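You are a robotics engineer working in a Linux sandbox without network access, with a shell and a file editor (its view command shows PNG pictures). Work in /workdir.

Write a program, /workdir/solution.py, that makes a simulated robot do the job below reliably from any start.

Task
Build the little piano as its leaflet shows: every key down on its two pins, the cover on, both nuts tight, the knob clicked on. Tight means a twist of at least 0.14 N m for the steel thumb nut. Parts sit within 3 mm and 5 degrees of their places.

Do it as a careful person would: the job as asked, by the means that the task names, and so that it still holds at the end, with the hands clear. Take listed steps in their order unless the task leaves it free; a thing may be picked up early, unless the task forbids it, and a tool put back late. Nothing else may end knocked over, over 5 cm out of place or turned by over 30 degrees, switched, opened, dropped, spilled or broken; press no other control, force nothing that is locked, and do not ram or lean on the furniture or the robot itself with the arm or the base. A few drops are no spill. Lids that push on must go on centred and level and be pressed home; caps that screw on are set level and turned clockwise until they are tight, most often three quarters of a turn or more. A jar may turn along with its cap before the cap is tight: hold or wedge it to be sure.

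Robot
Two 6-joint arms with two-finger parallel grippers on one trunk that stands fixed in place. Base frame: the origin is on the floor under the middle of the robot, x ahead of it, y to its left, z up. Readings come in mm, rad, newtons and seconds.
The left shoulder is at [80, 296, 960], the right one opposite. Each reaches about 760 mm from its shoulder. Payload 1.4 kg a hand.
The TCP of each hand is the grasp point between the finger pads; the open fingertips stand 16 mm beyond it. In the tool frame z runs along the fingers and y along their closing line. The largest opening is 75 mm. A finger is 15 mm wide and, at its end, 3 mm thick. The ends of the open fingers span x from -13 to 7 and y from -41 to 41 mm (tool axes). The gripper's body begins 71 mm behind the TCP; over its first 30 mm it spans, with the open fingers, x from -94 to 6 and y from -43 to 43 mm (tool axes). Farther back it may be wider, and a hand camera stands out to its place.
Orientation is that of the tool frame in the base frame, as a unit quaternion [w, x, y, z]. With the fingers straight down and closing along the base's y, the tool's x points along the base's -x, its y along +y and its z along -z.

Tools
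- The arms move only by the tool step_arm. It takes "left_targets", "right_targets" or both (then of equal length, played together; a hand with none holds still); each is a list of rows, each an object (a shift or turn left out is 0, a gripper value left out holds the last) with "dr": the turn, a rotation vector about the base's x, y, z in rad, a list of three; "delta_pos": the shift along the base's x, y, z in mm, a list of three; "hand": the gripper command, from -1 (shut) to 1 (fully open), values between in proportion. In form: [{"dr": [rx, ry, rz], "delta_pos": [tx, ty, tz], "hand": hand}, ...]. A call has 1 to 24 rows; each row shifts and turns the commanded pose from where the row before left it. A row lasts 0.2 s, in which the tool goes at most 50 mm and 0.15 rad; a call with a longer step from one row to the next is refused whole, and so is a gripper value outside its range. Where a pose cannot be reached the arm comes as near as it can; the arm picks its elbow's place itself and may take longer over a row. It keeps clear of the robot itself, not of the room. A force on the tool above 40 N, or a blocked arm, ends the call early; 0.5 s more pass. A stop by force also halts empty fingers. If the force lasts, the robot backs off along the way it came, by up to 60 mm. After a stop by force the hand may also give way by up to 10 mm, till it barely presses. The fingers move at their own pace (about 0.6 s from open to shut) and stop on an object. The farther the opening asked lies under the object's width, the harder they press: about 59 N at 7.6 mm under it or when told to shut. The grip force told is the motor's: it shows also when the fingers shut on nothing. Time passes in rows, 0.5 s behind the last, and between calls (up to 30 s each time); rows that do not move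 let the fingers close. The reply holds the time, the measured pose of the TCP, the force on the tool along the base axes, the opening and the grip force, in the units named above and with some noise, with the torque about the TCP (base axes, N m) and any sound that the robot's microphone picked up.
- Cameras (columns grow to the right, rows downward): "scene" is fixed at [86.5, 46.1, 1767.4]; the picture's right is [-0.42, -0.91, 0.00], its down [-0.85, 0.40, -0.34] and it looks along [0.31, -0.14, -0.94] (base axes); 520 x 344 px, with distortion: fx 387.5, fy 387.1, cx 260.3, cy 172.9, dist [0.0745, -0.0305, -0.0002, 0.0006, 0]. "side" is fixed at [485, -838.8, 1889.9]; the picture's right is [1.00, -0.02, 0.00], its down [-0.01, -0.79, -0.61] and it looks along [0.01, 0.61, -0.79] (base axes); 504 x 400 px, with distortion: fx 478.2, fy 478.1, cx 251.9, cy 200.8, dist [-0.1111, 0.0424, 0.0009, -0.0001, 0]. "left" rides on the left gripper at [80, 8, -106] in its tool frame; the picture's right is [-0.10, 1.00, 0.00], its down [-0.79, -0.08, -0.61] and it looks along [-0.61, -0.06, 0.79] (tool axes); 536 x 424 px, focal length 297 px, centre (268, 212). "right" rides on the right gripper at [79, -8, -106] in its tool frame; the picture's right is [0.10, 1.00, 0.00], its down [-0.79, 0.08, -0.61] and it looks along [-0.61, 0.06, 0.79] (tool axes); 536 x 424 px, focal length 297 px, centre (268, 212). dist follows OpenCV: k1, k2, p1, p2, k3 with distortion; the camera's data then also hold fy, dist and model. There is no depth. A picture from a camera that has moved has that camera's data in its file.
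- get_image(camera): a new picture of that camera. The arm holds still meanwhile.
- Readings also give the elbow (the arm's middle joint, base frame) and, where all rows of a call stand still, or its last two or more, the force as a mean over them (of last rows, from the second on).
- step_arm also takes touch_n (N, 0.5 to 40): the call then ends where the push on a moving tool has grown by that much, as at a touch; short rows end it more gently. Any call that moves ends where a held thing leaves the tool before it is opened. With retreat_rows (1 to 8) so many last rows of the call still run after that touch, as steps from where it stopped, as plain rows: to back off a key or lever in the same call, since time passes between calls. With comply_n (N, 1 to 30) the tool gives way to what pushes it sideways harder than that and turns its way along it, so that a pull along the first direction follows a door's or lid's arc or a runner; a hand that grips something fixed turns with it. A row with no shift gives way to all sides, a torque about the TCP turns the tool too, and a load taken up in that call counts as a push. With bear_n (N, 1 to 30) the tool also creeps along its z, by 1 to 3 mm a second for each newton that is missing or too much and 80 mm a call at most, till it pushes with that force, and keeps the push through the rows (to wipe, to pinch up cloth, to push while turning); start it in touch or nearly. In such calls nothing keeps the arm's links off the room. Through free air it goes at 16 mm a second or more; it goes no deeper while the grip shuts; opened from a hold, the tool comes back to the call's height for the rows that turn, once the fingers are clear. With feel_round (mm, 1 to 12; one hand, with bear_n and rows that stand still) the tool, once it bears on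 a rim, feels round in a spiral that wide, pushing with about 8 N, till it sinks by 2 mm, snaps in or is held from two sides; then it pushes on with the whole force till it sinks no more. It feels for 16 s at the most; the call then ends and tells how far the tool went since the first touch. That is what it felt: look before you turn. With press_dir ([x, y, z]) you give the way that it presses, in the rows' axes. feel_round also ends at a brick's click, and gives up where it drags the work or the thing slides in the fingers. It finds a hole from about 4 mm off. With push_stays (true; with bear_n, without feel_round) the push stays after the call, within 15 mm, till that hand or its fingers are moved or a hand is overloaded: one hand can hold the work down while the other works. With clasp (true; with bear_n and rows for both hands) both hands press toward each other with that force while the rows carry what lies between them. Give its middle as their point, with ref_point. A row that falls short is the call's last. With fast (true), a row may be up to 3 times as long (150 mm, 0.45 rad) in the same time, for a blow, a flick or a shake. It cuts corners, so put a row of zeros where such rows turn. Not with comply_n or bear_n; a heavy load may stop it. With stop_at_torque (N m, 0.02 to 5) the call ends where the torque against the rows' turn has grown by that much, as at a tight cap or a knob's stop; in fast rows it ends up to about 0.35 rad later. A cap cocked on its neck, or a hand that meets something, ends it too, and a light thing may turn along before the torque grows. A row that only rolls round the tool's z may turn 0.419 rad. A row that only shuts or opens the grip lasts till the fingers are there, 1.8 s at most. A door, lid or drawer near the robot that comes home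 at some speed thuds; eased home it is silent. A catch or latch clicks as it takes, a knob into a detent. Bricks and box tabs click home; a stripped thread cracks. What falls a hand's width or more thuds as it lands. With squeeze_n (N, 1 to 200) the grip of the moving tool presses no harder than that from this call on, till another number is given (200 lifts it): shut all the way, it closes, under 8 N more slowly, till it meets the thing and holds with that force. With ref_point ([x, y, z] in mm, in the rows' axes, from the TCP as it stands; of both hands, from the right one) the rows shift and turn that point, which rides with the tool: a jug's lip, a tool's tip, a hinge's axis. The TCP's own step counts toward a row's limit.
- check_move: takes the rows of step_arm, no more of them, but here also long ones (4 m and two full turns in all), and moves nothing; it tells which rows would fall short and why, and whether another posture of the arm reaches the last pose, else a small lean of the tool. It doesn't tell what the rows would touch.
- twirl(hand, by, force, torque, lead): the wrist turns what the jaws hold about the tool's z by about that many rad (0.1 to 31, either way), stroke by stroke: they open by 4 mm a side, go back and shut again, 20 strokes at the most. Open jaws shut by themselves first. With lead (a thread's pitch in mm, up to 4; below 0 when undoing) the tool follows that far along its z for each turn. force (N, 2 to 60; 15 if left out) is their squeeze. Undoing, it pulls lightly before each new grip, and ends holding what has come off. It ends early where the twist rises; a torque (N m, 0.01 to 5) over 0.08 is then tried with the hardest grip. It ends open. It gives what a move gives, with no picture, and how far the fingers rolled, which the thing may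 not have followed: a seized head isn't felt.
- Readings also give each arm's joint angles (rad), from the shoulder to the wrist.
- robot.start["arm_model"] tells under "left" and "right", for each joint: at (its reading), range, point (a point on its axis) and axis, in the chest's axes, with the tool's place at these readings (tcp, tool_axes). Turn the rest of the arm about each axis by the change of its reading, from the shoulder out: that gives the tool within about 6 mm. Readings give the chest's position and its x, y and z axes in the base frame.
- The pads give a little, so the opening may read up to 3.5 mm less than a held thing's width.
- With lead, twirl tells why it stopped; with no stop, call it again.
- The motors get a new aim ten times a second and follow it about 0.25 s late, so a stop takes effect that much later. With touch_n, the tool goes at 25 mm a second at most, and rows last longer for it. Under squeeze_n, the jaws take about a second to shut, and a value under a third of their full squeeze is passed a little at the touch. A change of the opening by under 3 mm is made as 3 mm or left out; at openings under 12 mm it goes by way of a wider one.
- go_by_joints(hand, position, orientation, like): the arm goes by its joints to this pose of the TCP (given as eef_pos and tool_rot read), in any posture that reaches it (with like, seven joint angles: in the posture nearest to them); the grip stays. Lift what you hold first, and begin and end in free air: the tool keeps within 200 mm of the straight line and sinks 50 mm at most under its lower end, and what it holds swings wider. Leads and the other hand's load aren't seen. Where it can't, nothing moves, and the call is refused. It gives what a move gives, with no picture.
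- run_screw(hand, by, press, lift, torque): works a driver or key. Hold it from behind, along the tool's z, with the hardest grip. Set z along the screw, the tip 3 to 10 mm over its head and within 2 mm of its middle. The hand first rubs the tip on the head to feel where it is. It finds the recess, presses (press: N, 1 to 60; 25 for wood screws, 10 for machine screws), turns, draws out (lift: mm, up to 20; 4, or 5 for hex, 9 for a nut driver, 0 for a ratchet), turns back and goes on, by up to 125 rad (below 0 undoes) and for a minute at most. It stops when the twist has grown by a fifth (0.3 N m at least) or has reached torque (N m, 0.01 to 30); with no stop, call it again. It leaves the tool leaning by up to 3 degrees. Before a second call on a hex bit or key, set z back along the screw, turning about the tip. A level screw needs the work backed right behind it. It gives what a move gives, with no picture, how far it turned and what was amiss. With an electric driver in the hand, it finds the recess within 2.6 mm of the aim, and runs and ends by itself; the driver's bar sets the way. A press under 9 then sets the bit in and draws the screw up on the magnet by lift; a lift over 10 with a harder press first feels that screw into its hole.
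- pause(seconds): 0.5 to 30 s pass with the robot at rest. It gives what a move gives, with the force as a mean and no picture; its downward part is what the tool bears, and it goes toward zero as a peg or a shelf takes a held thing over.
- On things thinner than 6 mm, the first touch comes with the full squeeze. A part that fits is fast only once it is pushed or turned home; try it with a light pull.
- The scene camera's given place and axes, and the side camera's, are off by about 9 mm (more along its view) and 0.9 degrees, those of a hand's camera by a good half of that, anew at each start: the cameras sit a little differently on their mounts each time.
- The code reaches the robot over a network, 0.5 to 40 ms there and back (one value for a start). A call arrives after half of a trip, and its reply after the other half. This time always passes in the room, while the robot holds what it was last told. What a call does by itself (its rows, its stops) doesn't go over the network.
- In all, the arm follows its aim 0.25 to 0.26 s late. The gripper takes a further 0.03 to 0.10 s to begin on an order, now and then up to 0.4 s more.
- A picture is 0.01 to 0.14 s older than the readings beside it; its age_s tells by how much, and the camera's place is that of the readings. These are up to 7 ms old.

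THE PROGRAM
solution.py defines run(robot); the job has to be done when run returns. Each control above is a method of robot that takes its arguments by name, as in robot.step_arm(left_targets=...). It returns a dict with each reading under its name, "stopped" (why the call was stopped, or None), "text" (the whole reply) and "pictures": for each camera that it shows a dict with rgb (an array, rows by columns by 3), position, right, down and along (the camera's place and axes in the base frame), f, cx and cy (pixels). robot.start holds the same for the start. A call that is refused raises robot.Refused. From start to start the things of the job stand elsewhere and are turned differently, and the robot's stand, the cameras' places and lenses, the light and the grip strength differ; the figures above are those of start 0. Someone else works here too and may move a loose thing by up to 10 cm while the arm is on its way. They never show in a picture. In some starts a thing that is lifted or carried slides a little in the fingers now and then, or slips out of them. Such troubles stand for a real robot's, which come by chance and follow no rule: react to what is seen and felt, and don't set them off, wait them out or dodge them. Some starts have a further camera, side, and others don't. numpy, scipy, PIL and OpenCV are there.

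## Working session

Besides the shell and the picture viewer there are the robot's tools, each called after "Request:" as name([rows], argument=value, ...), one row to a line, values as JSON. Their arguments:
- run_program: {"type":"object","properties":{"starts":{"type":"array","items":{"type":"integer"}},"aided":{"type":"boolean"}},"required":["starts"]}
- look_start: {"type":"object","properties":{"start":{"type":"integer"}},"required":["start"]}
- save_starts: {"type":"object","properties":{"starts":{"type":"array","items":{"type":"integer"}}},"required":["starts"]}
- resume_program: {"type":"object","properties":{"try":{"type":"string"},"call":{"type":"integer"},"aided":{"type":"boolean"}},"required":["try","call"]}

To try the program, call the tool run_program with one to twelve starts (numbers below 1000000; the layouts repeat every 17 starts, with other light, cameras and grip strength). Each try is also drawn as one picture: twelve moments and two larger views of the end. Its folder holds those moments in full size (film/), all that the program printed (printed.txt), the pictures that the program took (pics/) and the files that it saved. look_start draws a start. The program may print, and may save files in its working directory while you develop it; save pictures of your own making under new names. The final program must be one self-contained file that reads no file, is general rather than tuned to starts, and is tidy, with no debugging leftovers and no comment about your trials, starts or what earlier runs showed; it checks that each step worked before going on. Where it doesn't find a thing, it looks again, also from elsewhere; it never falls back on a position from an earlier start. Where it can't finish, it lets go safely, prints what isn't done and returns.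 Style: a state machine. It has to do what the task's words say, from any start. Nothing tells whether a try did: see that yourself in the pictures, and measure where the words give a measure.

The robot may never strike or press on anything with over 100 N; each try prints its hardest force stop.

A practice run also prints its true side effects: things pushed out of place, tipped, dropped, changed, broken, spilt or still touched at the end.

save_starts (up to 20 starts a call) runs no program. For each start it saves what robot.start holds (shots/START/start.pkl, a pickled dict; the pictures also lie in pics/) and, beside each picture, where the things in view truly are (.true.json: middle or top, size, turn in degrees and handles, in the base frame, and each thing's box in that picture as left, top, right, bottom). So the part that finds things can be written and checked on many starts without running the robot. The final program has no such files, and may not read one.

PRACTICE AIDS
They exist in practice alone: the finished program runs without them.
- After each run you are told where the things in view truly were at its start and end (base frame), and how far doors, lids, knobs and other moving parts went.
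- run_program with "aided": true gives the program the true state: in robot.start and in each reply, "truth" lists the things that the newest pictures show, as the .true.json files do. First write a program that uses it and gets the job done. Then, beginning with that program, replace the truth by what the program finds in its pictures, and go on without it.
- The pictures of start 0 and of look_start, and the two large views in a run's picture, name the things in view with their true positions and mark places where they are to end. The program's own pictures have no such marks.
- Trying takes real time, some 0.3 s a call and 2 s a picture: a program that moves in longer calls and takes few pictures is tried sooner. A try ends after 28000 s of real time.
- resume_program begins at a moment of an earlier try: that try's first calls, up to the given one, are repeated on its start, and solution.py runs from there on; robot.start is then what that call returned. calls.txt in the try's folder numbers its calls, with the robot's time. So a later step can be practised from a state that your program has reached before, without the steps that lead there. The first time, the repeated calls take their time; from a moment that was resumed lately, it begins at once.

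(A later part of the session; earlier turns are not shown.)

```bash
cd /workdir && ls && cat build.sh && wc -l src/* && cat exp/go.py
```

```text
P16.pkl
V16.pkl
a_geom.py
bed.py
build.sh
c1.py
c2.py
c3.py
c4.py
cal.pkl
casepar.pkl
det4.pkl
dev.py
efit.py
exp
fing.pkl
g1.py
g2.py
g3.py
g4.py
geo.py
kin.py
lay.py
lay2.py
mont.py
nt.sh
nutviews.pkl
obs14.pkl
off.py
pics
plot.py
pm.py
rot.py
runs
s1.py
s2.py
s3.py
s4.py
s5.py
s6.py
s7.py
s8.py
s9.py
shots
solution.py
src
start0
sub.py
t1.py
t2.py
t3.py
t4.py
t5.py
t6.py
t7.py
t8.py
t9.py
tr.py
u1.py
u2.py
u3.py
u4.py
u5.py
u6.py
v
views4.pkl
xlib.py
#!/bin/bash
# build.sh [exp/main.py]: dev build with recorder; no argument: the final program
cd /workdir
if [ -z "$1" ]; then cat src/*.py > solution.py; else cat src/*.py exp/rec.py "$@" > solution.py; fi
python -m pyflakes solution.py 2>/dev/null | grep -v redefinition; python -c "import ast;ast.parse(open('/workdir/solution.py').read())"
   174 src/a_geom.py
   235 src/b_shapes.py
   319 src/c_vision.py
   199 src/d_belief.py
   191 src/e_arm.py
   320 src/f_world.py
   301 src/g_plan.py
   266 src/h_skills.py
   216 src/i_machine.py
  2221 total
import glob as _glob,re as _re
def _wrap(cls,name,after=None,before=None):
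    f=getattr(cls,name)
    def g(self,*a,**k):
        if before: before(self,*a,**k)
        r=f(self,*a,**k)
        if after: after(self,r,*a,**k)
        return r
    g.__name__=name;setattr(cls,name,g)
def tw(d): return np.r_[d[:3],d[3:]/DEG].round(1)
def rel(b,t,seat): return tw(pose_twist(inv(b.case.pose@seat)@t.pose))
def desc(h): return f'{h.arm.side[0].upper()} at {h.pose[:3,3].round()} yaw {yaw_of(h.pose@pose((0,0,0),FINGERS_DOWN))/DEG:.0f} tilt {180-tilt_of(h.pose)/DEG:.0f}'
def keep(m,state):
    if REC.off: return
    t=REC.pause(seconds=.5)['time_s'];n=REC.base+len(REC.log)-1;m.state=state
    _P(open(f'ck{n}_{t:.2f}.pkl','wb')).dump(m);say(f'== ck {n}',state.name,m.count)
    open('notes.txt','w').write('\n'.join(REC.notes))
def planned(m,r):
    p=m.plan
    if r in(State.MOUNT,State.FERRY,State.FETCH): say(r.name,p[0].shape.name,p[0].middle[:2].round(),round(yaw_of(p[0].pose)/DEG),desc(p[1]),p[2].round() if r is State.FETCH else carry(p[2],p[0].shape.middle)[:2].round() if r is State.FERRY else '')
    elif r is State.MOVE_CASE: say(r.name,m.bench.case.middle[:2].round(),round(yaw_of(m.bench.case.pose)/DEG),'to',carry(p[1],CASE.middle)[:2].round(),round(yaw_of(p[1])/DEG),desc(p[0]))
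_wrap(Assembly,'choose',planned,lambda m:keep(m,State.CHOOSE))
_wrap(Assembly,'tighten',None,lambda m:keep(m,State.TIGHTEN))
_wrap(Assembly,'press',None,lambda m:keep(m,State.PRESS))
_wrap(Assembly,'recover',None,lambda m,s,t:say('TROUBLE',s.name,m.count,t,loud=True))
_wrap(Bench,'survey',lambda b,r,*a,**k:say('survey',r,[s.name for s in b.missing()],len(b.parts)))
_wrap(Bench,'calibrate',lambda b,r,a:say('calibrated',r,a.side,(b.belief.mean[a.model.offset]/DEG).round(1)))
_wrap(Hands,'grasp',lambda h,r,t,hold:say('  grasp w',hold.arm.width,'off',(inv(t.pose)@hold.arm.tool-hold.pose)[:3,3].round(1)))
_wrap(Hands,'look',lambda h,r,a:say('   held',tw(pose_twist(inv(a.first_grip)@a.held.grip)),a.width,len(r)))
_wrap(Hands,'off_seat',lambda h,r,t,s:say('  height',rel(h.bench,t,s.seat),np.round(r,1),t.holder.lead.round(1)))
_wrap(Hands,'measure',lambda h,r,*a:say('  measure',r))
_wrap(Hands,'slide_case',lambda h,r,*a:say('  case',h.bench.case.middle[:2].round(),round(yaw_of(h.bench.case.pose)/DEG)))
_wrap(Hands,'pull',lambda h,r,t,*a:say('  pulled',t.middle[:2].round(),round(yaw_of(t.pose)/DEG)))
_wrap(Hands,'lay',lambda h,r,*a:say('  laid'))
_wrap(Hands,'press_down',lambda h,r,*a:say('  touch',r))
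_wrap(Arm,'orbit',lambda a,r,x:say('   orbit',x))
_wrap(Arm,'rock',lambda a,r,*x:say('   rock'))
_wrap(Hands,'snap_on',lambda h,r,a:say('  snap',r,a.sounds))
_wrap(Hands,'wrench',lambda h,r,a,n,x:say('  wrench',r,[o[a.side+'_wrist_torque'][2] for _,_,o in REC.log[-14:] if a.side+'_wrist_torque' in o],a.sounds))
_wrap(Hands,'screw',lambda h,r,a,n:say('  screw',r,a.sounds))
def resume(robot):
    REC.base=0
    if robot.start['time_s']<.01: return None
    f=max(_glob.glob(f"/workdir/runs/*/ck*_{robot.start['time_s']:.2f}.pkl"),key=os.path.getmtime);REC.base=int(_re.findall(r'ck(\d+)',f)[0]);say('resumed',f)
    return restore(f)
SKIP=()
def main(robot):
    m=resume(robot)
    if m is None: m=Assembly(robot);m.state=State.ORIENT;m.count=13*(int(_re.findall(r'start(\d+)',os.getcwd()+'start0')[0]) in SKIP)
    try: m.run(m.state)
    finally: say('END count',m.count,'troubles',m.troubles,loud=True)
```

```bash
cd /workdir && cat src/a_geom.py src/b_shapes.py
```

```text
import copy
import enum
import itertools
import math
from collections import namedtuple

import cv2
import numpy as np
from scipy.spatial import ConvexHull
from scipy.spatial.transform import Rotation

# --------------------------------------------------------------------------
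# Rigid motions (4 x 4 matrices, mm and rad)
# --------------------------------------------------------------------------
DEG = math.pi / 180
UP = np.array([0.0, 0.0, 1.0])
FINGERS_DOWN = np.diag([-1.0, 1.0, -1.0])


def turn(axis, angle):
    """Rotation matrices about axis 0, 1 or 2; angle may be an array."""
    c, s = np.cos(angle), np.sin(angle)
    i, j = (axis + 1) % 3, (axis + 2) % 3
    out = np.zeros(np.shape(c) + (3, 3))
    out[..., axis, axis] = 1
    out[..., i, i] = out[..., j, j] = c
    out[..., i, j], out[..., j, i] = -s, s
    return out


def rot_exp(vector):
    return cv2.Rodrigues(np.asarray(vector, float))[0]


def rot_log(matrix):
    return Rotation.from_matrix(matrix).as_rotvec()


def pose(position=(0, 0, 0), rotation=np.eye(3)):
    position, rotation = np.asarray(position, float), np.asarray(rotation)
    out = np.zeros(np.broadcast_shapes(position.shape[:-1], rotation.shape[:-2]) + (4, 4))
    out[..., :3, :3], out[..., :3, 3], out[..., 3, 3] = rotation, position, 1
    return out


def flat_pose(x, y, z, yaw):
    return pose((x, y, z), turn(2, yaw))


def inv(t):
    rotation = np.swapaxes(t[..., :3, :3], -1, -2)
    return pose(-(rotation @ t[..., :3, 3:])[..., 0], rotation)


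def carry(t, points):
    """Points moved by a pose, or by each of a stack of poses."""
    shift = t[:3, 3] if t.ndim == 2 else t[..., None, :3, 3]
    return np.asarray(points, float) @ np.swapaxes(t[..., :3, :3], -1, -2) + shift


def shifted(t, offset):
    out = t.copy()
    out[..., :3, 3] += offset
    return out


def twist_pose(twist):
    return pose(twist[:3], rot_exp(twist[3:]))


def pose_twist(t):
    return np.r_[t[:3, 3], rot_log(t[:3, :3])]


def adjoint(t):
    """Carries twists (shift, turn) from the frame t to its parent frame."""
    out = np.zeros((6, 6))
    out[:3, :3] = out[3:, 3:] = t[:3, :3]
    out[:3, 3:] = np.cross(t[:3, 3], t[:3, :3].T).T
    return out


def yaw_of(t):
    return math.atan2(t[1, 0] - t[0, 1], t[0, 0] + t[1, 1])


def tilt_of(t):
    return math.acos(np.clip(t[2, 2], -1, 1))


def wrap(angle):
    return (angle + math.pi) % (2 * math.pi) - math.pi


def unit(v):
    return v / np.maximum(np.linalg.norm(v, axis=-1, keepdims=True), 1e-9)


def tool_turn(yaw, pitch=0.0, roll=0.0):
    """Fingers down, closing across the heading yaw, their tips pitched ahead."""
    return turn(2, yaw) @ turn(0, roll) @ turn(1, -np.asarray(pitch)) @ FINGERS_DOWN


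# --------------------------------------------------------------------------
# Arm kinematics: base turn, three pitch joints, wrist swing, tool roll
# --------------------------------------------------------------------------
class Kinematics:
    JOINTS = [0, 1, 3, 4, 5, 6]
    ZERO = np.array([0, 0, 1, 1, 1, 0]) * math.pi / 2
    AXES = (2, 1, 1, 1, 0, 2)

    def __init__(self, model, chest):
        """Derives the link lengths from the model by turning it to ZERO."""
        at, limits, points, axes = (np.array(model[key], float)[self.JOINTS]
                                    for key in ("at", "range", "point", "axis"))
        t, places, self.sign = pose(chest), [], np.ones(6)
        for i, axis in enumerate(unit(axes)):
            places.append(carry(t, points[i]))
            self.sign[i] = np.sign((t[:3, :3] @ axis)[self.AXES[i]])
            rotation = rot_exp(axis * (self.ZERO[i] - at[i]))
            t = t @ pose(points[i] - rotation @ points[i], rotation)
        tcp = carry(t, model["tcp"])
        self.base = np.r_[places[0][:2], places[1][2]]
        wrist = np.r_[places[5][:2], places[4][2]]
        chain = [self.base, places[1], places[2], places[3], wrist, wrist, tcp]
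        self.links = np.diff(chain, axis=0) * [1, 0, 1]
        self.limits = np.sort((limits - self.ZERO[:, None]) * self.sign[:, None], axis=1)
        self.straight = -math.atan2(self.links[2, 0], self.links[2, 2])
        self.limits[2, 0] = max(self.limits[2, 0], self.straight + 0.25)

    def from_reading(self, angles):
        return (np.array(angles)[self.JOINTS] - self.ZERO) * self.sign

    def frames(self, q):
        """The six joints' frames and the tool's pose; q may be a stack."""
        q = np.asarray(q, float)
        place, rotation, out = self.base, np.eye(3), []
        for i in range(6):
            rotation = rotation @ turn(self.AXES[i], q[..., i])
            out.append(pose(place, rotation))
            place = place + rotation @ self.links[i]
        return out + [pose(place, rotation @ FINGERS_DOWN)]

    def forward(self, q):
        return self.frames(q)[-1]

    def jacobian(self, q):
        frames = self.frames(q)
        axes = np.array([f[:3, k] for f, k in zip(frames, self.AXES)])
        arms = frames[6][:3, 3] - np.array([f[:3, 3] for f in frames[:6]])
        return np.vstack([np.cross(axes, arms).T, axes.T])

    def inverse(self, t):
        """Joint angles for tool poses; the elbow is straight for those out of reach."""
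        rotation = t[..., :3, :3] @ FINGERS_DOWN
        wrist = t[..., :3, 3] - rotation @ self.links[5] - self.base
        heading = np.arctan2(wrist[..., 1], wrist[..., 0])
        local = turn(2, -heading) @ rotation
        pitch = np.arctan2(local[..., 0, 2], local[..., 2, 2])
        swing = -np.arcsin(np.clip(local[..., 1, 2], -1, 1))
        roll = np.arctan2(local[..., 1, 0], local[..., 1, 1])
        drop = -self.links[3, 2]
        x = np.hypot(wrist[..., 0], wrist[..., 1]) - self.links[0, 0] + drop * np.sin(pitch)
        z = wrist[..., 2] + drop * np.cos(pitch)
        upper, fore = np.linalg.norm(self.links[1:3], axis=1)
        cosine = (x * x + z * z - upper ** 2 - fore ** 2) / (2 * upper * fore)
        bend = np.arccos(np.clip(cosine, -1, 1))
        shoulder = np.arctan2(x, z) - np.arctan2(fore * np.sin(bend), upper + fore * np.cos(bend))
        elbow = bend + self.straight
        return np.stack([heading, shoulder, elbow, pitch - shoulder - elbow, swing, roll], -1)

    def room(self, q):
        """How far (rad) the joints stay from their limits and from a straight elbow."""
        return np.minimum(q - self.limits[:, 0], self.limits[:, 1] - q).min(-1)


# --------------------------------------------------------------------------
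# The kit. Every frame has its origin on the thing's underside; x runs from
# the low to the high notes, y from the keys' fronts to their tails.
# --------------------------------------------------------------------------
TABLE = 740.0
BOARD = 13.8
CHEEK = 25.4
PITCH = 21.0
PIN_ROW = 100.0
PIN_TOP = 31.8
TOWER = 37.9
STUD_TOP = 53.0
STUDS = ((-96.0, 103.0), (96.0, 103.0))
SHAFT = (-104.0, 25.0)
SHAFT_TOP = 34.5
WHITE_X = [(i - 3.5) * PITCH for i in range(8)]
BLACK_X = [(i - 3) * PITCH for i in (0, 1, 3, 4, 5)]
NOWHERE = np.zeros(3)

# How a face stands out from what lies beyond its edge.
BRIGHT, DARK, ANY, RED = range(4)


class Shape:
    """A rigid thing as the boxes that it fills and as samples of its edges.

    An edge runs with its face on the left. It shows while that face is turned to
    the eye and the face behind it, if one is given, is turned away.
    """

    def __init__(self, name, boxes, tints=(), turns=True):
        self.name, self.tints, self.turns = name, tints, turns
        self.boxes = np.array(boxes, float).reshape(-1, 2, 3)
        self.samples, self.holes, self.bores = np.zeros((0, 15)), [], []

    def add(self, points, tangents, contrast, facing, backing=NOWHERE, radius=0.0):
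        columns = [np.broadcast_to(c, (len(points), 3)) for c in (points, tangents, facing, backing)]
        group = self.samples[-1, 14] + 1 if len(self.samples) else 0
        extra = np.tile([radius, contrast, group], (len(points), 1))
        self.samples = np.vstack([self.samples, np.hstack(columns + [extra])])

    def edge(self, a, b, contrast, facing=NOWHERE, backing=NOWHERE, radius=0.0):
        a, b = np.array(a, float), np.array(b, float)
        length = np.linalg.norm(b - a)
        trim = min(1.5, 0.3 * length)
        steps = np.linspace(trim, length - trim, max(2, round(1.5 * math.sqrt(length))))
        self.add(a + steps[:, None] * unit(b - a), unit(b - a), contrast, facing, backing, radius)

    def face(self, outline, z, contrast):
        for a, b in zip(outline, np.roll(outline, -1, 0)):
            self.edge((*a, z), (*b, z), contrast, UP)

    def walls(self, outline, z0, z1, contrast, radius=0.0, rim=False):
        """The foot of each wall, its upright outlines and, with rim, its top outline."""
        corners = np.c_[outline, np.zeros(len(outline))]
        ends = np.roll(corners, -1, 0)
        normals = unit(np.cross(ends - corners, UP))
        for i, (a, b, normal) in enumerate(zip(corners, ends, normals)):
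            self.edge(a + z0 * UP, b + z0 * UP, contrast, normal, radius=radius)
            after = normals[(i + 1) % len(normals)]
            if np.cross(normal, after)[2] > 0:
                self.edge(b + z0 * UP, b + z1 * UP, contrast, normal, after, radius)
                self.edge(b + z1 * UP, b + z0 * UP, contrast, after, normal, radius)
            if rim:
                self.edge(a + z1 * UP, b + z1 * UP, contrast, UP, normal, radius)

    def ring(self, centre, radius, contrast, count=10, part="top"):
        """A circle: a whole top, only its far half, or the near half of a foot."""
        out = turn(2, (np.arange(count) + 0.5) * 2 * math.pi / count)[:, :, 0]
        self.add(centre + radius * out, np.cross(UP, out), contrast,
                 out if part == "foot" else UP, out if part == "far" else NOWHERE)

    def hole(self, centre, radius, count=8, contrast=DARK):
        self.ring(centre, radius, contrast, count)
        self.holes.append(self.samples[-1, 14])
        self.bores.append((*centre[:2], 0))

    def post(self, centre, radius, z0, z1, contrast):
        self.edge((*centre, z0), (*centre, z1), contrast, radius=radius)
        self.edge((*centre, z1), (*centre, z0), contrast, radius=radius)

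    def outline(self, margin=0.0):
        (x0, y0, _), (x1, y1, _) = self.boxes[:, 0].min(0), self.boxes[:, 1].max(0)
        return np.c_[rectangle(x0 - margin, x1 + margin, y0 - margin, y1 + margin), np.zeros(4)]

    def rim(self, step=8.0):
        """Points all round its outline, a little over its underside."""
        corners = self.outline() + 3 * UP
        return np.vstack([np.linspace(a, b, math.ceil(np.linalg.norm(b - a) / step), endpoint=False)
                          for a, b in zip(corners, np.roll(corners, -1, 0))])

    @property
    def height(self):
        return self.boxes[:, 1, 2].max()

    @property
    def middle(self):
        return self.outline().mean(0)


def rectangle(x0, x1, y0, y1):
    return np.array([(x0, y0), (x1, y0), (x1, y1), (x0, y1)], float)


def white_key(name, left, right):
    """A key whose tail spans left..right; the origin lies between its two holes."""
    outline = [(-10, -100), (10, -100)]
    outline += [(10, -63.5), (right, -63.5)] if right < 10 else []
    outline += [(right, 20), (left, 20)]
    outline += [(left, -63.5), (-10, -63.5)] if left > -10 else []
    shape = Shape(name, [(-10, -100, 0, 10, -63.5, 12), (left, -100, 0, right, 20, 12)],
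                  [("light", (0, y, 12)) for y in (-40, -90, -65, -22, 0)])
    shape.face(outline, 12, BRIGHT)
    shape.walls(outline, 0, 12, BRIGHT)
    for y in (-12, 12):
        shape.hole((0, y, 12), 1.6)
    return shape


def black_key():
    shape = Shape("black key", [(-5.1, -63, 0, 5.1, 20, 12), (-4.5, -59, 0, 4.5, -23.7, 20.6)],
                  [("shade", (0, y, 8)) for y in (-21.5, -55, -38, -4, 13)])
    shape.walls(rectangle(-5.1, 5.1, -62.8, 20), 0, 12, DARK)
    for a, b in itertools.pairwise([(5.3, -23), (5.3, 20.1), (-5.3, 20.1), (-5.3, -23)]):
        shape.edge((*a, 12), (*b, 12), ANY, UP)
    shape.face(rectangle(-4.3, 4.3, -58.4, -24.1), 20.6, ANY)
    for y in (-12, 12):
        shape.hole((0, y, 12.1), 1.55, 12)
    return shape


def key_cover():
    shape = Shape("cover", [(-107, -25, 11, 107, 25, 14), (-84, -20, 0, 84, 10, 11)],
                  [("yellow", (x, -16, 14)) for x in (0, -60, 60, -30, 30)])
    shape.face(rectangle(-75, 75, -18.7, -13.3), 14.2, BRIGHT)
    shape.face(rectangle(-107, 107, -25, 25), 13.85, ANY)
    for x, _ in STUDS:
        shape.hole((x, 0, 13.9), 3.3, 12)
    return shape


def thumb_nut():
    shape = Shape("nut", [(-10.5, -10.5, 0, 10.5, 10.5, 15)],
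                  [("spot", (0, 0, 15))] + [("steel", (x, y, 15)) for x, y in rectangle(-5, 5, -5, 5)], False)
    shape.hole((0, 0, 15), 2.95, 16)
    shape.ring((0, 0, 14.5), 10.25, ANY, 24, "far")
    shape.ring((0, 0, 14.2), 10.35, ANY, 24, "foot")
    shape.post((0, 0), 10.3, 4.5, 14, ANY)
    return shape


def volume_knob():
    shape = Shape("knob", [(-11, -11, 0, 11, 11, 17)], [("cream", (0, 0, 17))], False)
    shape.ring((0, 0, 17), 10.65, BRIGHT, 24)
    shape.ring((0, 0, 0), 11, BRIGHT, 20, "foot")
    shape.post((0, 0), 11, 0, 10, BRIGHT)
    shape.bores.append(NOWHERE)
    return shape


def piano_case():
    shape = Shape("case", [(-122, -6, 0, 108, 128, BOARD), (-122, 122.7, 0, 108, 128, TOWER),
                           (-122, -6, 0, -85.2, 128, CHEEK), (85.2, -6, 0, 108, 128, CHEEK),
                           (-122, 78, 0, -85.2, 128, TOWER), (85.2, 78, 0, 108, 128, TOWER)],
                  [("red", (-104, 50, CHEEK)), ("green", (-7, 61, BOARD)), ("red", (97, 40, CHEEK)),
                   ("red", (-104, 5, CHEEK)), ("red", (97, 5, CHEEK)), ("red", (0, 125, TOWER))])
    left, right, front, back, inner, low, high = -120.95, 106.95, -4.9, 126.8, 86.2, CHEEK - 1, TOWER - 1
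    shape.walls(rectangle(left, right, front, back), 4.2, low, RED, 1.0)
    for a, b, z in (((left, 77), (left, front), low), ((left, front), (-inner, front), low),
                    ((-inner, front), (-inner, 77), low), ((-inner, 79), (-inner, 122), high),
                    ((inner, 122), (inner, 79), high), ((inner, 77), (inner, front), low),
                    ((inner, front), (right, front), low), ((right, front), (right, 77), low),
                    ((right, 79), (right, back), high), ((right, back), (left, back), high),
                    ((left, back), (left, 79), high), ((-85, 123.7), (85, 123.7), high),
                    ((-85, front), (85, front), BOARD - 1)):
        a, b = np.array((*a, z), float), np.array((*b, z), float)
        shape.edge(a, b, RED, UP, unit(np.cross(b - a, UP)), 1.0)
    shape.face(rectangle(-84.1, 84.1, -1, 120.8)[::-1], BOARD, RED)
    for x in WHITE_X:
        shape.ring((x, 25.6, BOARD), 4.34, RED, 8)
    for x in BLACK_X:
        shape.ring((x, 47.9, BOARD), 3.6, RED, 8)
    return shape


def leaflet():
    """The sheet, with its drawings, leans back from its foot over a flight of boxes."""
    lean = pose((0, 0, 2), turn(0, 60 * DEG))
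    shape = Shape("leaflet", [(-212, 0.58 * z, z - 13, 212, 170, z) for z in range(13, 261, 13)],
                  [("pale", carry(lean, (x, y, 0))) for x, y in ((75, 150), (-60, 165), (-185, 40))])
    drawing = np.array([(-178.5, 206), (-105, 186.5), (-88.5, 226), (-163.5, 241.5)])
    outlines = [drawing + shift for shift in ((0, 0), (134, 0), (268, 0), (0, -87), (134, -87), (268, -87))]
    outlines += [[(-57, 38.5), (38, 12), (57.5, 64), (-36, 87.5)], rectangle(76, 193.5, 11, 79)]
    for outline, contrast in [(rectangle(-210, 210, 0, 297), BRIGHT)] + [(o, DARK) for o in outlines]:
        corners = carry(lean, np.c_[outline, np.zeros(4)])
        for a, b in zip(corners, np.roll(corners, -1, 0)):
            shape.edge(a, b, contrast, lean[:3, 2])
    return shape


LEAFLET = leaflet()
CASE, BLACK, COVER, NUT, KNOB = piano_case(), black_key(), key_cover(), thumb_nut(), volume_knob()
KEY_C = white_key("white key C/F", -10, 4.5)
KEY_D = white_key("white key D/G/A", -4.5, 4.5)
KEY_E = white_key("white key E/B", -4.5, 10)
KEY_TOP = white_key("top white key", -10, 10)
WHITES = (KEY_C, KEY_D, KEY_E, KEY_TOP)

# A finger's outline in the tool frame, y counted from its pad: the back edge from the
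# body to the tip, then the outer ridge back to the body.
FINGER = np.array([(-70, 3.2, -58), (-45, 1.8, -30.4), (-7.15, -0.37, 11.7), (5.8, 0, 13.35),
                   (5.8, 2.7, 13.35), (5.6, 7.58, -13.3), (5.9, 24.35, -54.5), (6, 25, -70)])


def finger_outlines(width):
    return [(FINGER + (0, width / 2, 0)) * (1, side, 1) for side in (1, -1)]


def fingertips_at(point, rotations):
    """Tool poses that set the lowest bit of the shut fingertips on a point."""
    tips = np.vstack([outline[2:5] for outline in finger_outlines(0)]) @ np.swapaxes(rotations, -1, -2)
    lowest = tips[..., 2:].min(-2)
    weights = np.exp(lowest[..., None] - tips[..., 2:])
    middle = (weights * tips).sum(-2) / weights.sum(-2)
    return pose(point - np.concatenate([middle[..., :2], lowest], -1), rotations)


def finger_shape(width):
    shape = Shape("fingers", [])
    for outline in finger_outlines(width):
        for a, b in zip(outline[1:6], outline[2:7]):
            shape.edge(a, b, ANY)
    return shape
```

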